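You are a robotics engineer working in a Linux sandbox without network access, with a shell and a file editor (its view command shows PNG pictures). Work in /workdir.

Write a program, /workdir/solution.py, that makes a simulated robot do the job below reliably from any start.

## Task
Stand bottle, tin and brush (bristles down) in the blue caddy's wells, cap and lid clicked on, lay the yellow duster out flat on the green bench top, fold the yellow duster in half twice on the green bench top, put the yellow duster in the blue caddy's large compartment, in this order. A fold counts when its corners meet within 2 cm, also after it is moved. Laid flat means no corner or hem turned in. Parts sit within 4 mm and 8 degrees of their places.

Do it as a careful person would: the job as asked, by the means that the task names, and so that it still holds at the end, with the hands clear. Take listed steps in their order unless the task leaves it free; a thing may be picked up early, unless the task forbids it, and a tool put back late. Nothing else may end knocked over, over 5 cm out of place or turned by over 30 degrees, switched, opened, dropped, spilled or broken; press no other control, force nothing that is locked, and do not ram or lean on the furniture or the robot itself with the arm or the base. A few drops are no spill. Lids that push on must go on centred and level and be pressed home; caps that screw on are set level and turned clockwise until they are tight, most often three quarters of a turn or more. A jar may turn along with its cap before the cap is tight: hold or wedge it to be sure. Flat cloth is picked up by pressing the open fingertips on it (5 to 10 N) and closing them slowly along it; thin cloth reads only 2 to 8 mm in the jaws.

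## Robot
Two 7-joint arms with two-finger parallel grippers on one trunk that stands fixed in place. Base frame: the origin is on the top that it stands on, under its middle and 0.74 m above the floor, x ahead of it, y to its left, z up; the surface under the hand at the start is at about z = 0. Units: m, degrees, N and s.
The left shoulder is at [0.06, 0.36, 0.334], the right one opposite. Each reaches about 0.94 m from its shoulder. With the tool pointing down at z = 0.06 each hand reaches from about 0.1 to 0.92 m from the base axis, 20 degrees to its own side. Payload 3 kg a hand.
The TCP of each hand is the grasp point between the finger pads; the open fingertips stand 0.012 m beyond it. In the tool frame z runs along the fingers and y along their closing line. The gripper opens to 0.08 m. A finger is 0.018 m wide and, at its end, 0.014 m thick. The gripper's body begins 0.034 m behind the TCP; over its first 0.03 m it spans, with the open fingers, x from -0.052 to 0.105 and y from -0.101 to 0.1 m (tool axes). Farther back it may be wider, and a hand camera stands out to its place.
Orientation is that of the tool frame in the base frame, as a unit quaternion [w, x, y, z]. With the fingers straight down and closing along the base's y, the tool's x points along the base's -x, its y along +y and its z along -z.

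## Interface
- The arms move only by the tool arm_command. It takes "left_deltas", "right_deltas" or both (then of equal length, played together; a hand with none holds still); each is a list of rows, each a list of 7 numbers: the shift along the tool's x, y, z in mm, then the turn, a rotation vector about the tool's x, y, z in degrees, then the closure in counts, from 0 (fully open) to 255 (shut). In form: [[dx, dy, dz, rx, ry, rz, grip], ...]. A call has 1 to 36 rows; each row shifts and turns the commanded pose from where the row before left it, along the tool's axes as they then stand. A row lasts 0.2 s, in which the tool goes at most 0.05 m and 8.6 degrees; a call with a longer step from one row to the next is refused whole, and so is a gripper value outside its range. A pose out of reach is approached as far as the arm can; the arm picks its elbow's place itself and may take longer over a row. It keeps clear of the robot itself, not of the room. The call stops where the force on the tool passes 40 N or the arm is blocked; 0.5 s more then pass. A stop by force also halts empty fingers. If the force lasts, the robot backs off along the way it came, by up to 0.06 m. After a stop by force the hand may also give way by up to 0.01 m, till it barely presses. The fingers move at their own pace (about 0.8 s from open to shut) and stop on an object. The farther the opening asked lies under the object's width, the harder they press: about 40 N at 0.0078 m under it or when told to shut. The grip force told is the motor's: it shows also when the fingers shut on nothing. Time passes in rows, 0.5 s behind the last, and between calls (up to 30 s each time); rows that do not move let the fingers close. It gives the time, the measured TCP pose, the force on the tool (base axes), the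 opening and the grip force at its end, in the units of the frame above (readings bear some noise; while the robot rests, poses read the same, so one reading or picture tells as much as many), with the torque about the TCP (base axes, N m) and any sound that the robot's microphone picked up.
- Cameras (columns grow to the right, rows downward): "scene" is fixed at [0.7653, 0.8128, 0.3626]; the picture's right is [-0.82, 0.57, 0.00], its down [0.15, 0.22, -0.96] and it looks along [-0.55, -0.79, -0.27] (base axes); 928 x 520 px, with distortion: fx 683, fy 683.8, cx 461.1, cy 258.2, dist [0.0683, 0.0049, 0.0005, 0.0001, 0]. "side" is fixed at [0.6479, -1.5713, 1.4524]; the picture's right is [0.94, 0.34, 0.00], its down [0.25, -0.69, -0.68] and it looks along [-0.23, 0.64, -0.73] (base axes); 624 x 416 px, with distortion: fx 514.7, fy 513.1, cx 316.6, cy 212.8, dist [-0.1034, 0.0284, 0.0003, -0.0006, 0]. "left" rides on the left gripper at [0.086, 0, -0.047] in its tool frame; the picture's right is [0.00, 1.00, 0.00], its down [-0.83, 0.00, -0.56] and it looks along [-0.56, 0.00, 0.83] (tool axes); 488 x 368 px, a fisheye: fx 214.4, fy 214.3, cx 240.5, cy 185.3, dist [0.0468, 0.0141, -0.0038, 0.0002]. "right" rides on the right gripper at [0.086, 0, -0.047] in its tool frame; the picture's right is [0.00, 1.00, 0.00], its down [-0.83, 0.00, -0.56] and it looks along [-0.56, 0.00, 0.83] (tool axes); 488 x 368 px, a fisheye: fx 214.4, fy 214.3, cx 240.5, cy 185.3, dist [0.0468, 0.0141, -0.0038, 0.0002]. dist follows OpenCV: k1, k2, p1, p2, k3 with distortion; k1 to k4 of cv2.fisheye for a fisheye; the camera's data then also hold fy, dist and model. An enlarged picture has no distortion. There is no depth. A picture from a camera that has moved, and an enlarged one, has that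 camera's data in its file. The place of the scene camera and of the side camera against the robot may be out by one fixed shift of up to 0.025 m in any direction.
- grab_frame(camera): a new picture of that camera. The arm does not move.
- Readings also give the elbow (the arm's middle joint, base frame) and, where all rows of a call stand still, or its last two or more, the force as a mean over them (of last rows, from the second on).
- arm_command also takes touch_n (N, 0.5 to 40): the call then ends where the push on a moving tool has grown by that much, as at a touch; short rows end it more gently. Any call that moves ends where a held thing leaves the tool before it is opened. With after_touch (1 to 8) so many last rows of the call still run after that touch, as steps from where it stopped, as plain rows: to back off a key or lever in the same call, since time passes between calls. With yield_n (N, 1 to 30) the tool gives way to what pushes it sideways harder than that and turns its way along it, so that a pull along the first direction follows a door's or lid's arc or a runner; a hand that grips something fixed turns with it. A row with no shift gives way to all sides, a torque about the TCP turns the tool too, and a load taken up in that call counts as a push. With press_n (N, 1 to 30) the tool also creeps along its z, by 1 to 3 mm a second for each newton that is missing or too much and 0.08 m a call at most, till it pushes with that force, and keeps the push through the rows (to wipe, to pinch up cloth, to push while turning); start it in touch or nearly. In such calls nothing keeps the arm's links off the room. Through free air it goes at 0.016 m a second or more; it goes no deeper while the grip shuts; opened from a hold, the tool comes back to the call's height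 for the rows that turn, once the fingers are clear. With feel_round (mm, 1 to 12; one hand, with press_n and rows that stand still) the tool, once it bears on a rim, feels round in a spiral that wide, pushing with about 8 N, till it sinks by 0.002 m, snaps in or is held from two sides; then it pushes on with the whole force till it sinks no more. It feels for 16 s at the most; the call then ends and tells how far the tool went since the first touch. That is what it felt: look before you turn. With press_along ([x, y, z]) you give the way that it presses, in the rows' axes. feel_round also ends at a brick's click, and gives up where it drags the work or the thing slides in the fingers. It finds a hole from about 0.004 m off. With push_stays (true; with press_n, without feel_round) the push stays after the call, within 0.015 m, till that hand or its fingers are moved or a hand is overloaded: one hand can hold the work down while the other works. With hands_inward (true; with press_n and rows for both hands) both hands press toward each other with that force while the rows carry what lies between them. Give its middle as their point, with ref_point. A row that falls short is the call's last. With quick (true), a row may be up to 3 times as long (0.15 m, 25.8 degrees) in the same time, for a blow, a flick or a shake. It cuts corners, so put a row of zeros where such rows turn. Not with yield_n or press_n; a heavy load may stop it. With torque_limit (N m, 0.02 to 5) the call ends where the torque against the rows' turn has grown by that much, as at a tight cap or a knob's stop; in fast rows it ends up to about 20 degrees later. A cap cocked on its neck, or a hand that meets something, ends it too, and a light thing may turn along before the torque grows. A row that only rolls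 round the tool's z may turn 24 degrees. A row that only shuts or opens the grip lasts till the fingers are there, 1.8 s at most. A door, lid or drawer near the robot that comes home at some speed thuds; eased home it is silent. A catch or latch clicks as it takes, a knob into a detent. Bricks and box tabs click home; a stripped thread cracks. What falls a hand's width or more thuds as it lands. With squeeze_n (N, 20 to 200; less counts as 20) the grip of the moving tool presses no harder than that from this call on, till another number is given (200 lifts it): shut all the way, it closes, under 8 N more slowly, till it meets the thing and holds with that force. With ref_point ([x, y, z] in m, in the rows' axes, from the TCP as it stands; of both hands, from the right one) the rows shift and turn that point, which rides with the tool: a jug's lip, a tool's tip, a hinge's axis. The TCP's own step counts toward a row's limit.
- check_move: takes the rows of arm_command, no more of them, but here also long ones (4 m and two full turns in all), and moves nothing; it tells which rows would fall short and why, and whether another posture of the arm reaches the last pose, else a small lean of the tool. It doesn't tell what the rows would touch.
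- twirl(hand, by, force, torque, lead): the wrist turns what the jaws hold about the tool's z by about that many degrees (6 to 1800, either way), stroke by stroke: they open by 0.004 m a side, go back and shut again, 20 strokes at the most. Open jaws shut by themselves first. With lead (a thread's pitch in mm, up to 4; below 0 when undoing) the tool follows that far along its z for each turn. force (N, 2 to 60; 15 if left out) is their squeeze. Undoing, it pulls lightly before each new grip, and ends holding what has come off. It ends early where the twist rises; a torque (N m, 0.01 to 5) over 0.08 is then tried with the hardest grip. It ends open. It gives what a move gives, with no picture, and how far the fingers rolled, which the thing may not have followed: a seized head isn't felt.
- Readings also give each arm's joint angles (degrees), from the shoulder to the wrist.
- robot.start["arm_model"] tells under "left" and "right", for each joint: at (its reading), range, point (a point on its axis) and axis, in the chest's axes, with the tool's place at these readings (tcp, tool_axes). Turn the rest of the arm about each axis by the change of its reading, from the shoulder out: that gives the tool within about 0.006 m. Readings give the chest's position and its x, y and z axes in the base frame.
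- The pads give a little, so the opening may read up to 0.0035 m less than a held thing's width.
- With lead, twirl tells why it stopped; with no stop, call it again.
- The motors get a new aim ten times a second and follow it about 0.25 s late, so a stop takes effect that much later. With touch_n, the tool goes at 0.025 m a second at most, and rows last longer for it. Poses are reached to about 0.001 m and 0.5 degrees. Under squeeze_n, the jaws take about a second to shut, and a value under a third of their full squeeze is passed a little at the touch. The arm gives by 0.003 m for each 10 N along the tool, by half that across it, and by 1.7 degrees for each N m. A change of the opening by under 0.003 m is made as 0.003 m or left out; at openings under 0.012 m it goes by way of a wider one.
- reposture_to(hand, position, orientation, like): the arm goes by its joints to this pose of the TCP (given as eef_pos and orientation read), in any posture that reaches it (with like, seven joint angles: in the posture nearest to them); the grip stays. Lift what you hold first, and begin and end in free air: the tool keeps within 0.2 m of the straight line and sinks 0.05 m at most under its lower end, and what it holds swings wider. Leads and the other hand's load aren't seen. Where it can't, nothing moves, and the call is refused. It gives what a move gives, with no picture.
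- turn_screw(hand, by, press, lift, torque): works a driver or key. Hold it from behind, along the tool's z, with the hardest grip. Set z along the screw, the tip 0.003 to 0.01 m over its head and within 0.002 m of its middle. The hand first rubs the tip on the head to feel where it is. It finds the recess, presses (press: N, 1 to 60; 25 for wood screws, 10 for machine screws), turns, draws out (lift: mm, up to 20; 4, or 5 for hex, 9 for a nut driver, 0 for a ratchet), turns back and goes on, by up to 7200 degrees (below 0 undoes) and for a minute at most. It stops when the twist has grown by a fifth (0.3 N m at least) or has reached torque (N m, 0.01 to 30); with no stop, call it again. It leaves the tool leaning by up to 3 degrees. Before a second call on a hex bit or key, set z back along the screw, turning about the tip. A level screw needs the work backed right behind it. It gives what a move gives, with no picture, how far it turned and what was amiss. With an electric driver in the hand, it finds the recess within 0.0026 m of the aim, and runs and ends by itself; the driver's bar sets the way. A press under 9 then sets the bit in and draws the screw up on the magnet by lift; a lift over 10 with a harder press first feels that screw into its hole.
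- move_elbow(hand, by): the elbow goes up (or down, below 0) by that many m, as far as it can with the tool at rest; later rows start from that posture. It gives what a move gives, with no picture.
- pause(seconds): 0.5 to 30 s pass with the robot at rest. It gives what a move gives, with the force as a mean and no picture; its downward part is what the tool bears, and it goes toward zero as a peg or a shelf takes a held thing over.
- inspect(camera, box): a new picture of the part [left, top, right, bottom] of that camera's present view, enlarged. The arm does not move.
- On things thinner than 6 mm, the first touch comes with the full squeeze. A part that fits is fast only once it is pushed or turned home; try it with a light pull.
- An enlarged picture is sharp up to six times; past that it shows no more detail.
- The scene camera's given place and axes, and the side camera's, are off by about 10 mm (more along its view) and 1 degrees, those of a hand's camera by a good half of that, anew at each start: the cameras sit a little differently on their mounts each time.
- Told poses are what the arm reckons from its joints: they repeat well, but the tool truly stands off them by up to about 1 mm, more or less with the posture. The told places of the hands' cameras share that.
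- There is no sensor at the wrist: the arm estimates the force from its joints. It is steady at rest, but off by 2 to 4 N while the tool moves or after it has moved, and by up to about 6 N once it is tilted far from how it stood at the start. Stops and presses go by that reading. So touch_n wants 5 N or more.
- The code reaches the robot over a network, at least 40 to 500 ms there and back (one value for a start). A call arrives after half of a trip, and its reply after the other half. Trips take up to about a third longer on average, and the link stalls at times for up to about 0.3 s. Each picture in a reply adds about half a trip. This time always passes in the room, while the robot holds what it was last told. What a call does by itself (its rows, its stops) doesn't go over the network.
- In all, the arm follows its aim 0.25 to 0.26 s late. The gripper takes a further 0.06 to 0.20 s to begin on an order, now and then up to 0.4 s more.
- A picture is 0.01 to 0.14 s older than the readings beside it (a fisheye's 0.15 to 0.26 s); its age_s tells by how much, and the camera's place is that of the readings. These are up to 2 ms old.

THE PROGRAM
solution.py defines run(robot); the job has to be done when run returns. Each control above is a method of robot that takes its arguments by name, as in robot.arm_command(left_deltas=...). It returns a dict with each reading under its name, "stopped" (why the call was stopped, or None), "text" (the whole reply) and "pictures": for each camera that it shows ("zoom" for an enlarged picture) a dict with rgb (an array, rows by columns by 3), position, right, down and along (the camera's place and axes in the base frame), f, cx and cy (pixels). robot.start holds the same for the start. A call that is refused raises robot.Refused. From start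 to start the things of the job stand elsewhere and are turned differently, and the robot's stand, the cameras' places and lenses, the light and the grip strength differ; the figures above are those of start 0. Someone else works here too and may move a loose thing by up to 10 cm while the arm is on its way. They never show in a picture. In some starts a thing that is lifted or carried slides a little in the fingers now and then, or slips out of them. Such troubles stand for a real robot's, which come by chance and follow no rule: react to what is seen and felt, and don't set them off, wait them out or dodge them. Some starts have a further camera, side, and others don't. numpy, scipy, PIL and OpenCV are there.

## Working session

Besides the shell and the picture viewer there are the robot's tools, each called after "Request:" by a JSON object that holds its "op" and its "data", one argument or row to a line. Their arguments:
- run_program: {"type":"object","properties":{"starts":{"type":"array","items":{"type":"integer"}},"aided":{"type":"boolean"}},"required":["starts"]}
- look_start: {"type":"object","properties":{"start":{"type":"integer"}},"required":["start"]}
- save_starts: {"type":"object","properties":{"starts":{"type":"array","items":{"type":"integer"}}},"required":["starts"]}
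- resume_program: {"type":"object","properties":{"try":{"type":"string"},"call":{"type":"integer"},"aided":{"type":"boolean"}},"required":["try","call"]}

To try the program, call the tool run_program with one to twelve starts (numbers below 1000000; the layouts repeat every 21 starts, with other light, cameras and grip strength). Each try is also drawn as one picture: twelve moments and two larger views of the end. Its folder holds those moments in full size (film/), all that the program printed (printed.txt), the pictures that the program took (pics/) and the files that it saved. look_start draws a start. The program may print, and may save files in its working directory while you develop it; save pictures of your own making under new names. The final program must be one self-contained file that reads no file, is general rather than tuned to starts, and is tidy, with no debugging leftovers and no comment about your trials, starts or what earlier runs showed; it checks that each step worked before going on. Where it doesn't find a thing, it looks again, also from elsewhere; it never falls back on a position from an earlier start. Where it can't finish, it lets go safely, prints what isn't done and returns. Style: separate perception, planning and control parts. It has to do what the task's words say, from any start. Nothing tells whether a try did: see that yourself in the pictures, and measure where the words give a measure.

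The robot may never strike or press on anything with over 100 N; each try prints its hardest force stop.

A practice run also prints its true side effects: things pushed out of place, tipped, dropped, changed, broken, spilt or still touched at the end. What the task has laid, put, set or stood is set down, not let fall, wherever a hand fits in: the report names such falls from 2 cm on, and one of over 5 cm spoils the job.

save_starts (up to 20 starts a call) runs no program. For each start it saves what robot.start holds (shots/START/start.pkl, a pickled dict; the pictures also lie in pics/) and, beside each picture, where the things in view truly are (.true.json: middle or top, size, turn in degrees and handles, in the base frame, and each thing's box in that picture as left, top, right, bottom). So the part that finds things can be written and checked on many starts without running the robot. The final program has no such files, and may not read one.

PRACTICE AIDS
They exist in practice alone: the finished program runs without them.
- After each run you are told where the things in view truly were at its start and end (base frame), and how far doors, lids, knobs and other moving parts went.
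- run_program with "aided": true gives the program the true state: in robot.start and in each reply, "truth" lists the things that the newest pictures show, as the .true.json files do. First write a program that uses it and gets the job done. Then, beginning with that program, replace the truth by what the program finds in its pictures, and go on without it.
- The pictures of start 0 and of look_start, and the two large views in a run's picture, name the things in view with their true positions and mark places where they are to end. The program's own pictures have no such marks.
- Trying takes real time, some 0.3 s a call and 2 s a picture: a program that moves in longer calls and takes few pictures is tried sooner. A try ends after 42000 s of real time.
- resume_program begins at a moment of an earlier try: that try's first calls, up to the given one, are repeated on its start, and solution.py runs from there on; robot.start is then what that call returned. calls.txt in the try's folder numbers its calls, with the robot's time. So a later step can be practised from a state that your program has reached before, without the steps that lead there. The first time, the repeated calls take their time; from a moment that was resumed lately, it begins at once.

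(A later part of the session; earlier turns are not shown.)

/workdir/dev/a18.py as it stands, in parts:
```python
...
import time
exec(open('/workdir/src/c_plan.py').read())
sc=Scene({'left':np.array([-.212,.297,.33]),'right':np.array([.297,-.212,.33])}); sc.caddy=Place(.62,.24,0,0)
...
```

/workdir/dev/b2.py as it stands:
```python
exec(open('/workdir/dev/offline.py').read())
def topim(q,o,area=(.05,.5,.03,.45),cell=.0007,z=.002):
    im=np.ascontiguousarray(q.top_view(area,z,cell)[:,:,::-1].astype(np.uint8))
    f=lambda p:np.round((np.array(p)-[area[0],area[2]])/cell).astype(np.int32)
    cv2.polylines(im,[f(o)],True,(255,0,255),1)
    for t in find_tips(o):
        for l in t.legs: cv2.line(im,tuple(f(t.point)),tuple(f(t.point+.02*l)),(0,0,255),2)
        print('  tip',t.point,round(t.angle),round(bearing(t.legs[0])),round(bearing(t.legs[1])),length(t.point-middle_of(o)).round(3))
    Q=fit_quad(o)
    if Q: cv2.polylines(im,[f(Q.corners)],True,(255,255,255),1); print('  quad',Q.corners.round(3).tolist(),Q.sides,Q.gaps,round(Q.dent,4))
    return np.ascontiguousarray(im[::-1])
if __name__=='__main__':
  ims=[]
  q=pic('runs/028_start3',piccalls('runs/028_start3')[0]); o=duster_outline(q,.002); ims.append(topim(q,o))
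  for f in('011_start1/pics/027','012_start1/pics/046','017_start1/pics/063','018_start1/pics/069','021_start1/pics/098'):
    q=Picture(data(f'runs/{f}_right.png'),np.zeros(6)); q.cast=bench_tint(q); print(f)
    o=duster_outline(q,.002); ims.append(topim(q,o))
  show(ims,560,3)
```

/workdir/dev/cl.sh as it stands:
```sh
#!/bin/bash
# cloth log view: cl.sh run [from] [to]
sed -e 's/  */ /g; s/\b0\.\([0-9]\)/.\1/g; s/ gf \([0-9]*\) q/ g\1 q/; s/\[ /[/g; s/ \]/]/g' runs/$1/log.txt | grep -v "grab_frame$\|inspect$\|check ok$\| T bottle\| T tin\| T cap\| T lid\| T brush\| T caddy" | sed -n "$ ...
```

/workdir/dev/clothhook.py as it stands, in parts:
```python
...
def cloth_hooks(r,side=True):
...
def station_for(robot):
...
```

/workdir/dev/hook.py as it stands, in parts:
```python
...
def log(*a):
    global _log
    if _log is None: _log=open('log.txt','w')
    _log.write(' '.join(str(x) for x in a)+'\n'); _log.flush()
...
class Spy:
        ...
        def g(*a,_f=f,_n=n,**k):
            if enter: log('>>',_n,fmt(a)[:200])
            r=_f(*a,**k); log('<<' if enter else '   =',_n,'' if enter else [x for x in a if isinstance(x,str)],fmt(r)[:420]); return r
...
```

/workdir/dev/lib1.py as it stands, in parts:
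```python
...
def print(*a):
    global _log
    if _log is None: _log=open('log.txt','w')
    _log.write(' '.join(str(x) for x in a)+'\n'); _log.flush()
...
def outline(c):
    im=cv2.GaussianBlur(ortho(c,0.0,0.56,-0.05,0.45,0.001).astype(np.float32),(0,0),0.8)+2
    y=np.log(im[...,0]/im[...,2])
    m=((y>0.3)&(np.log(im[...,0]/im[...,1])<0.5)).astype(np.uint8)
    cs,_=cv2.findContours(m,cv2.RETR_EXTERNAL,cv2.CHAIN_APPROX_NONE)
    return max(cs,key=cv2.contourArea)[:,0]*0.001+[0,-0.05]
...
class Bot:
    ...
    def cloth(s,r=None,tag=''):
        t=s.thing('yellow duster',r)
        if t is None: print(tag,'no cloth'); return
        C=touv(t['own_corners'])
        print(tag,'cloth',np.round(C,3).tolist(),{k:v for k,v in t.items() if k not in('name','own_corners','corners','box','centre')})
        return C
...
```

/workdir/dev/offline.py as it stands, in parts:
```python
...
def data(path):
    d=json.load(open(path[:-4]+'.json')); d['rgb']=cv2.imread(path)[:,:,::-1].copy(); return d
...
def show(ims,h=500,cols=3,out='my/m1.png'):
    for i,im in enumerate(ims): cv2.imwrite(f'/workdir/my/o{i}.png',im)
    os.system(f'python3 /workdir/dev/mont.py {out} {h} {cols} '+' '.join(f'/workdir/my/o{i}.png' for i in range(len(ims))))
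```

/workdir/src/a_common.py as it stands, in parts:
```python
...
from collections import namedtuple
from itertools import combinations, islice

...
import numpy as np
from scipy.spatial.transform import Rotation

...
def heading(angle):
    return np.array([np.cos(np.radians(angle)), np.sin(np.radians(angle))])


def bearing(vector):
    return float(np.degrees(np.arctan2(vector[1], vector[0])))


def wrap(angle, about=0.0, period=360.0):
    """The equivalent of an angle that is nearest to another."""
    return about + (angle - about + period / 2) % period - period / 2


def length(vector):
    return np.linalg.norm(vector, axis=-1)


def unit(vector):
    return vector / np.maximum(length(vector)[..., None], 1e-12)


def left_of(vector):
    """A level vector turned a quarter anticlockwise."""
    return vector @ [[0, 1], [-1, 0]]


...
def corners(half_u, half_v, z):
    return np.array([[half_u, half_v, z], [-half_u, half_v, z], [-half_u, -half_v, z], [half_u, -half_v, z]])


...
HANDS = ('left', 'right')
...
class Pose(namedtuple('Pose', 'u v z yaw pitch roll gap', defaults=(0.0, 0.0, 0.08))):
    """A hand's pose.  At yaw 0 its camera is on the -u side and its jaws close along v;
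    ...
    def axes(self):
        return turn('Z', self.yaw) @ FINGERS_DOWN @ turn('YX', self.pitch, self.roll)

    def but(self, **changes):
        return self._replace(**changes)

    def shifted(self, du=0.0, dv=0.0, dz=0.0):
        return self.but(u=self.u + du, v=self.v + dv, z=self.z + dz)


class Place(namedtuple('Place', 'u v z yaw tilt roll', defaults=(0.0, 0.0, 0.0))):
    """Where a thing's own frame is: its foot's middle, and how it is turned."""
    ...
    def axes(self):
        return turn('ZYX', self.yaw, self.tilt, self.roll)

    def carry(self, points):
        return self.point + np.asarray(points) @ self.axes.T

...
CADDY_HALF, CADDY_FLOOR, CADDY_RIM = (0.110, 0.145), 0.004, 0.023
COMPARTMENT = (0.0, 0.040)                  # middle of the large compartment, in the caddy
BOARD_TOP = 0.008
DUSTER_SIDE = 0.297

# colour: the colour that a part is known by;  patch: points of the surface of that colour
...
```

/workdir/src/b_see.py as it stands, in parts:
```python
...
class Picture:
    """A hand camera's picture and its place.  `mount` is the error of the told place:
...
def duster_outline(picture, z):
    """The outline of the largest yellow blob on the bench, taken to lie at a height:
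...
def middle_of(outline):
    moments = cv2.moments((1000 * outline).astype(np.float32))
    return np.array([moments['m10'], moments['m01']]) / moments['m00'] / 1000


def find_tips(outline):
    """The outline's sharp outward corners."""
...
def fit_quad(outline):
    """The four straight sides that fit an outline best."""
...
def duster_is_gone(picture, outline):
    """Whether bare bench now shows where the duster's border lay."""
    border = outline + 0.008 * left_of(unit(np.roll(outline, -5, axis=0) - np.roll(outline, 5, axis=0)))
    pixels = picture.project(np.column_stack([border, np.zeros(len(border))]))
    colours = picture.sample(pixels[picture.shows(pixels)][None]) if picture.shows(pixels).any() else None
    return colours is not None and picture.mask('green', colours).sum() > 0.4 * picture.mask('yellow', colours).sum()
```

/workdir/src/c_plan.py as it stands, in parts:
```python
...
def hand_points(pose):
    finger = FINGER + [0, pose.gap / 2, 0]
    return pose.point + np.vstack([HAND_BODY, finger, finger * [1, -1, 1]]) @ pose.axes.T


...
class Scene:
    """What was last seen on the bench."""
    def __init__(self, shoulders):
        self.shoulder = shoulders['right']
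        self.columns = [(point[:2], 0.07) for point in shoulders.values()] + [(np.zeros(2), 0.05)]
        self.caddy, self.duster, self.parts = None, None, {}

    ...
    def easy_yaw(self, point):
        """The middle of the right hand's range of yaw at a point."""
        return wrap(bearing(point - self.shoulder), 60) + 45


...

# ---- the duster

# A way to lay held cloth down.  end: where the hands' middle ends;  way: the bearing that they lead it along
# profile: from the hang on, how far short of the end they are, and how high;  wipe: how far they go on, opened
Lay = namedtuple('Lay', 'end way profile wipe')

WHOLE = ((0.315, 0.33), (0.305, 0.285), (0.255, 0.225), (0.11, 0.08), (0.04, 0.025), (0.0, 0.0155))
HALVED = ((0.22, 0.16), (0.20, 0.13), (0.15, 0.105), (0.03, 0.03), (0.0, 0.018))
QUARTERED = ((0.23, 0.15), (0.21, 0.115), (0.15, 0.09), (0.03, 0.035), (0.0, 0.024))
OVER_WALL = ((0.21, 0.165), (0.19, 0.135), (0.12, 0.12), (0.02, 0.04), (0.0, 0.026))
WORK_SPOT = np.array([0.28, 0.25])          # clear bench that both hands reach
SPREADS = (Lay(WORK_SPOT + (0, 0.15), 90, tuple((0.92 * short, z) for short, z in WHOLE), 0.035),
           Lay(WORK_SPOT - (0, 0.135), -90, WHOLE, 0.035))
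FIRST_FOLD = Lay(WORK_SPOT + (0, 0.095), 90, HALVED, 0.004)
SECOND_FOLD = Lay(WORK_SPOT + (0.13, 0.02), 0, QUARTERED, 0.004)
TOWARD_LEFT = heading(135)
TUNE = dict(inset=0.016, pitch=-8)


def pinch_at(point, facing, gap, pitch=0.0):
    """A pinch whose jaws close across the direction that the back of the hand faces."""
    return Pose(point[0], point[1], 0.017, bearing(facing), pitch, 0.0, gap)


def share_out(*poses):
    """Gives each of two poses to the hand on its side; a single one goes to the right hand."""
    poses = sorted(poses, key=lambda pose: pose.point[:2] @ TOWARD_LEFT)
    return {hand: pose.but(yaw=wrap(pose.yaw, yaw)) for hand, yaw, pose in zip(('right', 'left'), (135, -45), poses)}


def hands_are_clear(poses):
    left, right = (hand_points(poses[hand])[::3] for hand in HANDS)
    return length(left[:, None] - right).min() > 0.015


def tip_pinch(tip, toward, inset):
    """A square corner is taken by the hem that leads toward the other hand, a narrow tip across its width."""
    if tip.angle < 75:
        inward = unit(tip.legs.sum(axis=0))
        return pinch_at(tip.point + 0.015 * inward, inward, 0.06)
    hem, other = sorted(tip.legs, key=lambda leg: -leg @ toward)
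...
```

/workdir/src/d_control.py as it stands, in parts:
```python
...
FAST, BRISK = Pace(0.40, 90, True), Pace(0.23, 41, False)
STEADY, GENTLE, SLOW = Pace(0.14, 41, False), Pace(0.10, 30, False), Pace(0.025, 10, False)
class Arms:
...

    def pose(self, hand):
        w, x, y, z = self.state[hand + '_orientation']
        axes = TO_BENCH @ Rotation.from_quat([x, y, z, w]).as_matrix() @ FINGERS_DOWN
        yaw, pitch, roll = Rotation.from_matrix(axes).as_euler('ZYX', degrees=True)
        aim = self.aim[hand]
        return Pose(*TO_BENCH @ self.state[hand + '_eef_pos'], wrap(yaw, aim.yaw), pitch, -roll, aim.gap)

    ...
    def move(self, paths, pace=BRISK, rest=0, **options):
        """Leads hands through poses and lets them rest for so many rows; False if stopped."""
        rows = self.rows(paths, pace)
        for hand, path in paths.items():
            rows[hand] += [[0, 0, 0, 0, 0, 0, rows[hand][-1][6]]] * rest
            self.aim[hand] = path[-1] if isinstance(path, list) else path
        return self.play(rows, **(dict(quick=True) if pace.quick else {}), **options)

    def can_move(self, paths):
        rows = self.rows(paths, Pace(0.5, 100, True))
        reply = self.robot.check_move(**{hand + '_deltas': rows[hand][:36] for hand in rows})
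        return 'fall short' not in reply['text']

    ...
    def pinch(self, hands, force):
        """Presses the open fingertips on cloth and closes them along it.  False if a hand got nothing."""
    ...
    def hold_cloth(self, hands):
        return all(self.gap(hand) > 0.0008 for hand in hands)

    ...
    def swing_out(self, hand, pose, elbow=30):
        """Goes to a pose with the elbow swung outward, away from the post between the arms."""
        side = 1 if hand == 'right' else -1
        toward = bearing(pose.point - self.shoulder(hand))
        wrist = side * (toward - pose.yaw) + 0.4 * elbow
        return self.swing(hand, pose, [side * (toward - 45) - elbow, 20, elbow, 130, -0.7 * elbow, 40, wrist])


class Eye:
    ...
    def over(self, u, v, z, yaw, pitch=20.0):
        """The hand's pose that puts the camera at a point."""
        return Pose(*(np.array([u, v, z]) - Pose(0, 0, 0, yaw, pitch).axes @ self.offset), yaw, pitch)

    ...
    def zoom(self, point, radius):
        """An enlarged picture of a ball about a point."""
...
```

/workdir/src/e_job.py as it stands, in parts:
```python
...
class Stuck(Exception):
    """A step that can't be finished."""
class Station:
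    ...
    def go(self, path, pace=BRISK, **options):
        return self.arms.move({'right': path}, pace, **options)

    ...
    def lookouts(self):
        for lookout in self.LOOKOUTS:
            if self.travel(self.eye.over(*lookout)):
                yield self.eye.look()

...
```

```bash
cd /workdir
python3 - <<'E'
s=open('src/c_plan.py').read()
i=s.index('# ---- the duster')
s=s[:i]+'''# ---- the duster

# A way to lay held cloth down.  end: where the hands' middle ends;  way: the bearing that they lead it along
# profile: from the hang on, how far short of the end they are, and how high;  wipe: how far they go on, opened
Lay = namedtuple('Lay', 'end way profile wipe')

WHOLE = ((0.29, 0.33), (0.28, 0.285), (0.235, 0.225), (0.10, 0.08), (0.037, 0.025), (0.0, 0.0155))
HALVED = ((0.22, 0.16), (0.20, 0.13), (0.15, 0.105), (0.03, 0.03), (0.0, 0.018))
QUARTERED = ((0.23, 0.15), (0.21, 0.115), (0.15, 0.09), (0.03, 0.035), (0.0, 0.024))
BUNDLED = ((0.21, 0.165), (0.19, 0.135), (0.12, 0.10), (0.02, 0.035), (0.0, 0.022))
OVER_WALL = ((0.21, 0.165), (0.19, 0.135), (0.12, 0.12), (0.02, 0.04), (0.0, 0.026))
Lays = namedtuple('Lays', 'spot spreads first_fold second_fold tidying stowing')
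TOWARD_LEFT = heading(135)


def plan_lays(caddy):
    """Where the duster is laid at each step: on clear bench beside the caddy, in both hands' reach."""
    spot = np.array([np.clip(caddy.carry(corners(*CADDY_HALF, 0))[:, 0].min() - 0.19, 0.24, 0.32), 0.26])
    inside = caddy.carry([COMPARTMENT[0] + 0.062, COMPARTMENT[1] - 0.002, 0])[:2]
    return Lays(spot, (Lay(spot + (0, 0.125), 90, WHOLE, 0.035), Lay(spot - (0, 0.12), -90, WHOLE, 0.035)),
                Lay(spot + (0, 0.125), 90, HALVED, 0.004), Lay(spot + (0.10, 0.03), 0, QUARTERED, 0.004),
                Lay(spot + (0.10, 0.02), 0, BUNDLED, 0.008), Lay(inside, caddy.yaw, OVER_WALL, 0.008))


def tip_drop(pitch):
    """How far the fingertips reach below the grasp point."""
    return 0.012 * np.cos(np.radians(pitch)) + 0.009 * abs(np.sin(np.radians(pitch)))


def wrist_bend(pose, shoulder):
    """About how far the wrist is bent at a pose on the bench.  A straight wrist misreads forces."""
    away, lean = (pose.point - shoulder)[:2], np.degrees(pose.axes[:2, 2])
    return np.hypot(max(112 * (length(away) - 0.35) - 1.4 * lean @ unit(away), 0), lean @ left_of(unit(away)))


def hands_are_clear(poses):
    return len(poses) < 2 or cKDTree(hand_points(poses['left'])).query(hand_points(poses['right']))[0].min() > 0.010


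def share_out(scene, *poses, hands=('right', 'left')):
    """Gives each pose to the hand on its side, leaning so that the wrists are bent and the hands
    keep apart, with the fingertips just off the cloth.  None if the hands would meet."""
    leans = []
    for hand, pose in zip(hands, sorted(poses, key=lambda pose: pose.point[:2] @ TOWARD_LEFT)):
        yaw = wrap(pose.yaw, 135 if hand == 'right' else -45)
        options = [pose.but(z=pose.z + tip_drop(pitch), yaw=yaw, pitch=pitch) for pitch in (0, 5, -5, 10, -10, 15, -15)]
        leans.append([(abs(option.pitch - 1) + 4 * max(0, 15 - wrist_bend(option, scene.shoulders[hand])), option)
                      for option in options])
    choices = sorted(product(*leans), key=lambda choice: sum(cost for cost, _ in choice))
    return next(filter(hands_are_clear, (dict(zip(hands, [pose for _, pose in choice])) for choice in choices)), None)


def pinch_at(point, facing, gap, z=0.004):
    """A pinch whose jaws close across the direction that the back of the hand faces."""
    return Pose(point[0], point[1], z, bearing(facing), 0.0, 0.0, gap)


def tip_pinch(tip, toward, inset):
    """A square corner is taken by the hem that leads toward the other hand, a narrow tip across its width."""
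    if tip.angle < 75:
        inward = unit(tip.legs.sum(axis=0))
        return pinch_at(tip.point + 0.015 * inward, inward, 0.06)
    hem, other = sorted(tip.legs, key=lambda leg: -leg @ toward)
    hem = unit(toward) if inset > 0.02 else hem
    inward = left_of(hem) * np.sign(left_of(hem) @ other)
    return pinch_at(tip.point + inset * hem + 0.012 * inward, hem, 0.05)


def spreading_grips(scene, outline):
    """Pinches to hang the duster from, each with the spacing for the hang: first the two ends of a
    straight hem, then two tips that stick out of the heap, and last any one part that sticks out."""
    middle, options = middle_of(outline), []
    for a, b in combinations(find_tips(outline), 2):
        span = b.point - a.point
        in_line = min((a.legs @ unit(span)).max(), -(b.legs @ unit(span)).min()) > 0.95
        flaw = abs(a.angle - 90) + abs(b.angle - 90)
        if in_line and flaw < 30 and 0.85 < length(span) / DUSTER_SIDE < 1.05:
            options.append((flaw + 0.4 * abs(wrap(bearing(span), 0, 180)), a, b, 0.04, None))
        elif 0.1 < length(span) < 1.05 * DUSTER_SIDE:
            options.append((1000 * (1 - length(a.point - middle) - length(b.point - middle)), a, b, 0.013, 0.25))
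    for _, a, b, inset, spacing in sorted(options, key=lambda option: option[0]):
        grips = share_out(scene, tip_pinch(a, b.point - a.point, inset), tip_pinch(b, a.point - b.point, inset))
        if grips:
            yield grips, spacing
    for point in (outline[np.argmax(length(outline - middle))], outline[np.argmax(outline[:, 0])]):
        inward = unit(middle - point)
        yield share_out(scene, pinch_at(point + 0.02 * inward, inward, 0.06)), 0.0


def is_spread(quad):
    """Whether the duster lies open, but for a corner that may be turned in."""
    return quad is not None and quad.sides.min() > 0.94 * DUSTER_SIDE and quad.dent < 0.022 and quad.gaps.max() < 0.03


def skew(quad):
    """By how much the first diagonal is longer than the second."""
    return length(quad.corners[2] - quad.corners[0]) - length(quad.corners[3] - quad.corners[1])


def corner_strokes(scene, quad, picked, stroke):
    """For each hand that is needed, where its shut fingertips rest on one of the picked corners,
    and the shift that draws that corner outward."""
    outwards = [unit(quad.corners[corner] - quad.corners[corner - 2]) for corner in picked]
    strokes = {}
    for corner, outward in zip(picked, outwards):
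        hand, facing = ('left', (1, 0)) if outward[0] < 0 else ('right', (-1, 0))
        tip = pinch_at(quad.corners[corner] - (quad.gaps[corner] + 0.03) * outward, facing, 0.0)
        strokes[hand] = share_out(scene, tip, hands=[hand])[hand], stroke * outward
    return strokes


def crease_grips(scene, quad, side, insets, gap, z):
    """Pinches at the middles of a side and of its opposite, which hang the cloth folded in half."""
    a, b = ((quad.corners[i % 4] + quad.corners[(i + 1) % 4]) / 2 for i in (side, side + 2))
    along = unit(b - a)
    return share_out(scene, pinch_at(a + insets[0] * along, along, gap, z), pinch_at(b - insets[1] * along, -along, gap, z))


def bundle_grip(scene, quad):
    """A pinch on the second crease of the twice folded duster."""
    along = unit(quad.corners[2] - quad.corners[1])
    return share_out(scene, pinch_at(quad.corners[1] + 0.058 * along + 0.010 * left_of(along), along, 0.04, 0.008))


def laying_paths(held, spacing, lay):
    """The hands' paths up to the hang, and from there down to where the cloth lies."""
    across = wrap(lay.way + 90, 135, 180)
    points = np.array([held[hand].point[:2] for hand in held])
    span = held['left'].point - held['right'].point if len(held) == 2 else np.zeros(2)
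    before = np.array([*points.mean(axis=0), wrap(bearing(span), 135), length(span[:2])])
    after = np.array([*(lay.end - lay.profile[0][0] * heading(lay.way)), across,
                      before[3] + 0.003 if spacing is None else spacing])
    up, down = {}, {}
    for hand, pose in held.items():
        side, yaw = (0.5, across - 180) if hand == 'left' else (-0.5, across)
        pitch = 4.0 if lay.profile is WHOLE else pose.pitch
        up[hand] = [pose.but(z=0.06)]
        for done in (0.25, 0.5, 0.75, 1.0):
            u, v, angle, apart = before + done * (after - before)
            up[hand].append(Pose(*(np.array([u, v]) + side * apart * heading(angle)),
                                 np.interp(done, (0, 0.5), (0.06, lay.profile[0][1])), pose.yaw + done * (yaw - pose.yaw),
                                 np.interp(done, (0.25, 1), (pose.pitch, pitch)), 0.0, 0.0))
        down[hand] = [up[hand][-1].shifted(*(lay.profile[0][0] - short) * heading(lay.way)).but(z=z)
                      for short, z in lay.profile[1:]]
    return up, down


'''
s=s.replace("        self.shoulder = shoulders['right']\n","        self.shoulders, self.shoulder = shoulders, shoulders['right']\n")
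open('src/c_plan.py','w').write(s)
s=open('src/a_common.py').read()
s=s.replace("DUSTER_SIDE = 0.297\n","DUSTER_SIDE = 0.296\n").replace("combinations, islice","combinations, islice, product").replace("from scipy.spatial.transform","from scipy.spatial import cKDTree\nfrom scipy.spatial.transform")
open('src/a_common.py','w').write(s)
s=open('src/d_control.py').read()
s=s.replace('''    def pose(self, hand):''','''    def elbow_is_up(self, hand):
        return self.state[hand + '_elbow'][2] > 0.58

    def pose(self, hand):''')
open('src/d_control.py','w').write(s)
E
cat > src/f_fold.py <<'E'
class Folder:
    """Lays the duster out, folds it twice and puts it in the caddy."""
    ASIDE = Pose(0.10, 0.54, 0.22, -35)

    def __init__(self, station):
        self.station, self.arms, self.eye, self.scene = station, station.arms, station.eye, station.scene
        self.lays = plan_lays(self.scene.caddy)
        self.outline = None

    # ---- looking

    def stand_back(self, near):
        """Takes the left hand aside and the right hand's camera over a point, with both elbows up."""
        poses = {'left': self.ASIDE, 'right': self.eye.over(*near, 0.40, min(135, self.scene.easy_yaw(np.append(near, 0))))}
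        paths = {}
        for hand, pose in poses.items():
            here = self.arms.pose(hand)
            paths[hand] = [here if here.z > 0.1 else here.shifted(*-0.03 * heading(here.yaw)).but(z=0.12), pose]
        arrived = self.arms.move(paths, FAST, rest=2)
        for hand, pose in poses.items():
            if not (arrived and self.arms.elbow_is_up(hand)):
                self.arms.swing_out(hand, pose, 10)

    def look(self, z=0.002, near=None):
        """Sights the duster from above.  Returns the four sides that fit it best."""
        near = self.lays.spot if near is None else near
        for attempt in range(3):
            self.stand_back(near)
            pictures = chain([self.eye.look()], self.station.lookouts())
            self.outline = next((outline for outline in (duster_outline(picture, z) for picture in pictures)
                                 if outline is not None), None)
            if self.outline is None:
                break
            middle = middle_of(self.outline)
            if length(middle - near) < 0.10 or attempt == 2:
                radius = length(self.outline - middle).max() + 0.015
                close = duster_outline(self.eye.zoom(np.append(middle, z), radius), z)
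                self.outline = self.outline if close is None else close
                return fit_quad(self.outline)
            near = middle
        raise Stuck('the duster was not found')

    # ---- the moves that the steps are made of

    def approach(self, grips):
        """The hands' paths to just above their grips, each coming from its own side."""
        return {hand: [grip.shifted(*-0.05 * heading(grip.yaw)).but(z=0.14), grip.but(z=0.06)]
                for hand, grip in grips.items()}

    def reach(self, grips):
        """Brings the hands over their grips; False if they can't get there or the duster has moved."""
        return (self.arms.move(self.approach(grips), FAST, rest=1)
                and not duster_is_gone(self.eye.look(), self.outline))

    def take(self, grips, force=7):
        return self.arms.move(grips, GENTLE) and self.arms.pinch(list(grips), force)

    def let_go(self, hands, way=0.0, wipe=0.0):
        """Opens the jaws a little, smooths the pinched edge down by going on, and lifts the hands."""
        paths = {}
        for hand in hands:
            pose = self.arms.pose(hand).but(gap=0.034)
            steps = (*np.minimum((0.004, 0.008, 0.012), wipe + 0.001), wipe + 0.002)
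            paths[hand] = [pose.shifted(*step * heading(way)) for step in steps]
            paths[hand].append(paths[hand][-1].shifted(dz=0.04))
        self.arms.move(paths, GENTLE)
        return False

    def lay_down(self, hands, spacing, lay):
        """Hangs the held cloth, lays it along the bench and lets go.  False if it slipped on the way."""
        up, down = laying_paths({hand: self.arms.pose(hand) for hand in hands}, spacing, lay)
        rising, sinking = (BRISK, STEADY) if lay.profile is WHOLE else (STEADY, GENTLE)
        whole = self.arms.move(up, rising, rest=2) and self.arms.move(down, sinking)
        if not whole:
            self.set_down(hands)
        whole = whole and self.arms.hold_cloth(hands)
        self.let_go(hands, lay.way, lay.wipe)
        return whole

    def set_down(self, hands):
        """Lowers whatever the hands still hold, drawing it out across the middle of the work space."""
        poses = {hand: self.arms.pose(hand) for hand in hands}
        middle, spot = np.mean([pose.point for pose in poses.values()], axis=0), self.lays.spot
        shift = spot + (0, min(0.4 * middle[2], 0.12) * np.sign(spot[1] - middle[1])) - middle[:2]
        self.arms.move({hand: pose.shifted(*shift).but(z=0.03) for hand, pose in poses.items()}, STEADY)

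    def slide(self, strokes):
        """Presses shut fingertips on the cloth and shifts each by its stroke."""
        paths = self.approach({hand: tip for hand, (tip, _) in strokes.items()})
        if self.arms.move(paths, FAST, rest=1):
            for hand, (tip, stroke) in strokes.items():
                drawn = [tip.shifted(*share * stroke, -0.0042) for share in (0, 0, 0.25, 0.5, 0.75, 1, 1)]
                paths[hand] = [tip.shifted(dz=0.003), *drawn, drawn[-1].but(z=0.04)]
            self.arms.move(paths, STEADY)

    # ---- the steps

    def spread(self, lay):
        """Hangs the duster by two corners and lays it down."""
        for grips, spacing in spreading_grips(self.scene, self.outline):
            if self.arms.can_move({hand: path + [grips[hand]] for hand, path in self.approach(grips).items()}):
                if self.reach(grips) and self.take(grips):
                    return self.lay_down(list(grips), spacing, lay)
                return self.let_go(list(grips))
        return False

    def lay_out(self):
        """Spreads the duster till it lies flat and square.  Returns its sides."""
        spreads, drags, tugs = 0, 0, 0
        for _ in range(14):
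            quad = self.look()
            turned_in = is_spread(quad) and quad.gaps.max() > 0.010
            if not is_spread(quad) or (turned_in and (drags > 0 or spreads == 1)):
                spreads += self.spread(self.lays.spreads[spreads % 2])
                drags, tugs = 0, 0
            elif turned_in:
                self.slide(corner_strokes(self.scene, quad, [quad.gaps.argmax() - 2], 0.015 + quad.gaps.max()))
                drags += 1
            elif abs(skew(quad)) > 0.007 and tugs < 3:
                self.slide(corner_strokes(self.scene, quad, (1, 3) if skew(quad) > 0 else (0, 2),
                                          0.001 + 0.45 * abs(skew(quad))))
                tugs += 1
            else:
                return quad
        raise Stuck('the duster could not be laid flat')

    def fold_once(self, quad):
        grips = crease_grips(self.scene, quad, 1, (0.021, 0.021), 0.04, 0.004)
        if self.reach(grips) and self.take(grips):
            return self.lay_down(HANDS, None, self.lays.first_fold)
        return self.let_go(HANDS)

    def fold_again(self, quad):
        """The pinch at the first crease comes first and is lifted, so that both layers rise into the other."""
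        grips = crease_grips(self.scene, quad, 0, (0.017, 0.021), 0.07, 0.005)
        if (self.reach(grips) and self.take({'left': grips['left']}, 10)
                and self.arms.move({'left': self.arms.pose('left').shifted(dz=0.02)}, GENTLE)
                and self.take({'right': grips['right']}, 10)):
            return self.lay_down(HANDS, None, self.lays.second_fold)
        return self.let_go(HANDS)

    def shift_bundle(self, quad, lay):
        grips = bundle_grip(self.scene, quad)
        if self.reach(grips) and self.take(grips):
            return self.lay_down(['right'], 0.0, lay)
        return self.let_go(['right'])


E
sed -i 's/from itertools import combinations/from itertools import chain, combinations/' src/a_common.py
cat > dev/x30.py <<'E'
def run(robot):
    try:
        r,st=station_for(robot); cloth_hooks(r)
        f=Folder(st); f.arms.swing_out('left',f.ASIDE,10); q=f.lay_out()
        if not f.fold_once(q): return
        q=f.look(.004,f.lays.spot+(0,.05))
        if not f.fold_again(q): return
        q=f.look(.009)
        if not f.shift_bundle(q,f.lays.tidying): return
        q=f.look(.009)
        if not f.shift_bundle(q,f.lays.stowing): return
        q=f.look(.012,st.scene.caddy.carry([*COMPARTMENT,0])[:2])
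    except Exception: log(traceback.format_exc()); print('crash')
E
bash dev/build.sh dev/hook.py dev/clothhook.py dev/x30.py
cat > dev/b3.py <<'E'
exec(open('/workdir/dev/b2.py').read().split("if __name__")[0])
exec(open('/workdir/src/c_plan.py').read())
import time
sc=Scene({'left':np.array([-.212,.297,.334]),'right':np.array([.297,-.212,.334])}); L=plan_lays(Place(.62,.24,0,0))
def P(run,n):
    k=run.split('start')[-1]; m,c,*_=pickle.load(open(f'/workdir/my/station{k}.pkl','rb')); return Picture(data(glob.glob(f'/workdir/runs/{run}/pics/{n:03d}_*.png')[0]),m,c)
def pr(g): print({h:(np.round(p,3).tolist(),round(wrist_bend(p,sc.shoulders[h]))) for h,p in g.items()})
if __name__=='__main__':
  ims=[]
  for run,n in(('029_start5',21),('029_start5',34),('029_start6',21),('029_start5',53),('029_start6',53),('029_start6',86)):
    q=P(run,n); t=time.time(); o=duster_outline(q,.002); g,s=next(spreading_grips(sc,o)); print(run,n,time.time()-t); ims.append(topim(q,o)); pr(g)
    up,dn=laying_paths(g,s,L.spreads[0]); print([hands_are_clear({h:up[h][i] for h in up}) for i in range(5)])
  Q=fit_quad(o); Q=Q._replace(corners=Q.corners+(.04,.04)); pr(crease_grips(sc,Q,1,(.021,.021),.04,.004)); print(corner_strokes(sc,Q,(1,3),.005),corner_strokes(sc,Q,[-2],.005))
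  Q=Q._replace(corners=np.array([[.17,.24],[.47,.24],[.47,.39],[.17,.39]])); pr(crease_grips(sc,Q,0,(.017,.021),.07,.005))
  Q=Q._replace(corners=np.array([[.29,.21],[.44,.21],[.44,.36],[.29,.36]])); g=bundle_grip(sc,Q); pr(g); print(laying_paths(g,0.,L.stowing))
  show(ims,500,3)
E
python3 dev/b3.py | sed 's/np.float64//g' | cut -c1-900
```

```text
1462 solution.py
029_start5 21 0.03015899658203125
  tip [0.3507 0.1976] 105 141 -115 0.105
  tip [0.3418 0.3089] 89 150 -122 0.099
  tip [0.2309 0.3393] 96 -92 4 0.092
  tip [0.3214 0.1504] 77 29 107 0.118
  quad [[0.143, 0.242], [0.348, 0.141], [0.326, 0.323], [0.266, 0.351]] [0.2288 0.1827 0.066  0.165 ] [0.0128 0.0194 0.0025 0.0088] 0.0561
{'right': ([0.329, 0.166, 0.017, 106.688, 10.0, 0.0, 0.05], 17), 'left': ([0.325, 0.304, 0.017, -121.528, -5.0, 0.0, 0.05], 25)}
[np.True_, np.True_, np.True_, np.True_, np.True_]
029_start5 34 0.026044368743896484
  tip [0.3403 0.1589] 109 84 -168 0.122
  tip [0.351  0.2004] 101 143 -116 0.103
  tip [0.3507 0.3082] 86 149 -125 0.104
  tip [0.2336 0.3405] 95 -94 1 0.092
  tip [0.3231 0.1504] 72 36 108 0.119
  quad [[0.14, 0.244], [0.344, 0.143], [0.337, 0.325], [0.267, 0.344]] [0.2279 0.1817 0.0733 0.1618] [0.015  0.0154 0.0051 0.0024] 0.058
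{'right': ([0.33, 0.173, 0.017, 83.713, 10.0, 0.0, 0.05], 18), 'left': ([0.333, 0.304, 0.017, -124.747, -5.0, 0.0, 0.05], 26)}
[np.True_, np.True_, np.True_, np.True_, np.True_]
029_start6 21 0.018759489059448242
  tip [0.3526 0.196 ] 103 142 -116 0.106
  tip [0.3421 0.3071] 89 150 -121 0.1
  tip [0.2319 0.3368] 89 -86 4 0.092
  tip [0.3221 0.1479] 78 29 107 0.118
  quad [[0.143, 0.239], [0.35, 0.138], [0.325, 0.321], [0.268, 0.348]] [0.2308 0.1848 0.0639 0.1654] [0.0131 0.0208 0.0024 0.0079] 0.0548
{'right': ([0.33, 0.164, 0.017, 107.292, 10.0, 0.0, 0.05], 16), 'left': ([0.325, 0.302, 0.017, -120.806, -5.0, 0.0, 0.05], 25)}
[np.True_, np.True_, np.True_, np.True_, np.True_]
029_start5 53 0.01915597915649414
  tip [0.4694 0.2551] 94 113 -154 0.188
  tip [0.4196 0.4553] 59 -175 -116 0.192
  tip [0.1374 0.4302] 82 -80 2 0.193
  tip [0.1935 0.1532] 86 15 101 0.187
  quad [[0.193, 0.145], [0.475, 0.248], [0.378, 0.442], [0.131, 0.43]] [0.3006 0.2163 0.248  0.2914] [0.008  0.0087 0.0134 0.006 ] 0.0428
{'right': ([0.428, 0.253, 0.016, 200.265, 0.0, 0.0, 0.05], 15), 'left': ([0.227, 0.178, 0.017, 20.265, 5.0, 0.0, 0.05], 18)}
[np.True_, np.True_, np.True_, np.True_, np.True_]
029_start6 53 0.007622241973876953
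  tip [0.4142 0.4295] 83 -179 -96 0.202
  tip [0.1398 0.435 ] 81 -87 -5 0.202
  tip [0.1231 0.1478] 85 -1 83 0.203
  tip [0.4159 0.1437] 93 87 179 0.2
  quad [[0.123, 0.144], [0.421, 0.143], [0.421, 0.418], [0.137, 0.434]] [0.2986 0.2751 0.2839 0.2904] [0.0032 0.0051 0.0063 0.0016] 0.0129
{'right': ([0.376, 0.156, 0.018, 179.185, 15.0, 0.0, 0.05], 15), 'left': ([0.163, 0.159, 0.017, -0.815, 10.0, 0.0, 0.05], 19)}
[np.True_, np.True_, np.True_, np.True_, np.True_]
029_start6 86 0.006081104278564453
  tip [0.437  0.3471] 92 175 -93 0.201
  tip [0.1461 0.3658] 86 -88 -2 0.207
  tip [0.1369 0.0791] 89 -3 86 0.201
  tip [0.4262 0.0618] 91 88 179 0.207
  quad [[0.138, 0.075], [0.423, 0.058], [0.441, 0.349], [0.145, 0.371]] [0.2859 0.2913 0.2964 0.2957] [0.0036 0.0024 0.0042 0.0043] 0.004
{'right': ([0.387, 0.076, 0.018, 176.572, 15.0, 0.0, 0.05], 14), 'left': ([0.178, 0.089, 0.017, -3.428, 5.0, 0.0, 0.05], 17)}
[np.True_, np.True_, np.True_, np.True_, np.True_]
{'right': ([0.451, 0.245, 0.016, 176.192, 0.0, 0.0, 0.04], 15), 'left': ([0.202, 0.261, 0.017, -3.808, 5.0, 0.0, 0.04], 14)}
{'right': (Pose(u=(0.44148144192765615), v=(0.12227368438456401), z=(0.017920481321391506), yaw=180.0, pitch=-15, roll=0.0, gap=0.0), array([ 0.0033, -0.0037])), 'left': (Pose(u=(0.20814705751065588), v=(0.3848974473271438), z=(0.01673873806182987), yaw=0.0, pitch=5, roll=0.0, gap=0.0), array([-0.0033,  0.0037]))} {'right': (Pose(u=(0.4555500606360745), v=(0.3659302465872623), z=(0.016), yaw=180.0, pitch=0, roll=0.0, gap=0.0), array([0.0037, 0.0034]))}
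{'right': ([0.32, 0.257, 0.018, 90.0, 5.0, 0.0, 0.07], 20), 'left': ([0.32, 0.369, 0.018, -90.0, -5.0, 0.0, 0.07], 22)}
{'right': ([0.43, 0.268, 0.02, 90.0, 0.0, 0.0, 0.04], 17)}
({'right': [Pose(u=(0.43), v=(0.268), z=0.06, yaw=90.0, pitch=0, roll=0.0, gap=0.04), Pose(u=(0.4405), v=(0.2705), z=(0.1125), yaw=90.0, pitch=(0.0), roll=0.0, gap=0.0), Pose(u=(0.45099999999999996), v=(0.273), z=(0.165), yaw=90.0, pitch=(0.0), roll=0.0, gap=0.0), Pose(u=(0.46149999999999997), v=(0.27549999999999997), z=(0.165), yaw=90.0, pitch=(0.0), roll=0.0, gap=0.0), Pose(u=(0.472), v=(0.27799999999999997), z=(0.165), yaw=90.0, pitch=(0.0), roll=0.0, gap=0.0)]}, {'right': [Pose(u=(0.492), v=(0.27799999999999997), z=0.135, yaw=90.0, pitch=(0.0), roll=0.0, gap=0.0), Pose(u=(0.5619999999999999), v=(0.27799999999999997), z=0.12, yaw=90.0, pitch=(0.0), roll=0.0, gap=0.0), Pose(u=(0.6619999999999999), v=(0.27799999999999997), z=0.04, yaw=90.0, pitch=(0.0), roll=0.0, gap=0.0), Pose(u=(0.6819999999999999), v=(0.27799999999999997), z=0.026, yaw=90.0, pitch=(0.0), roll=0.0, gap=0.0)]})
```

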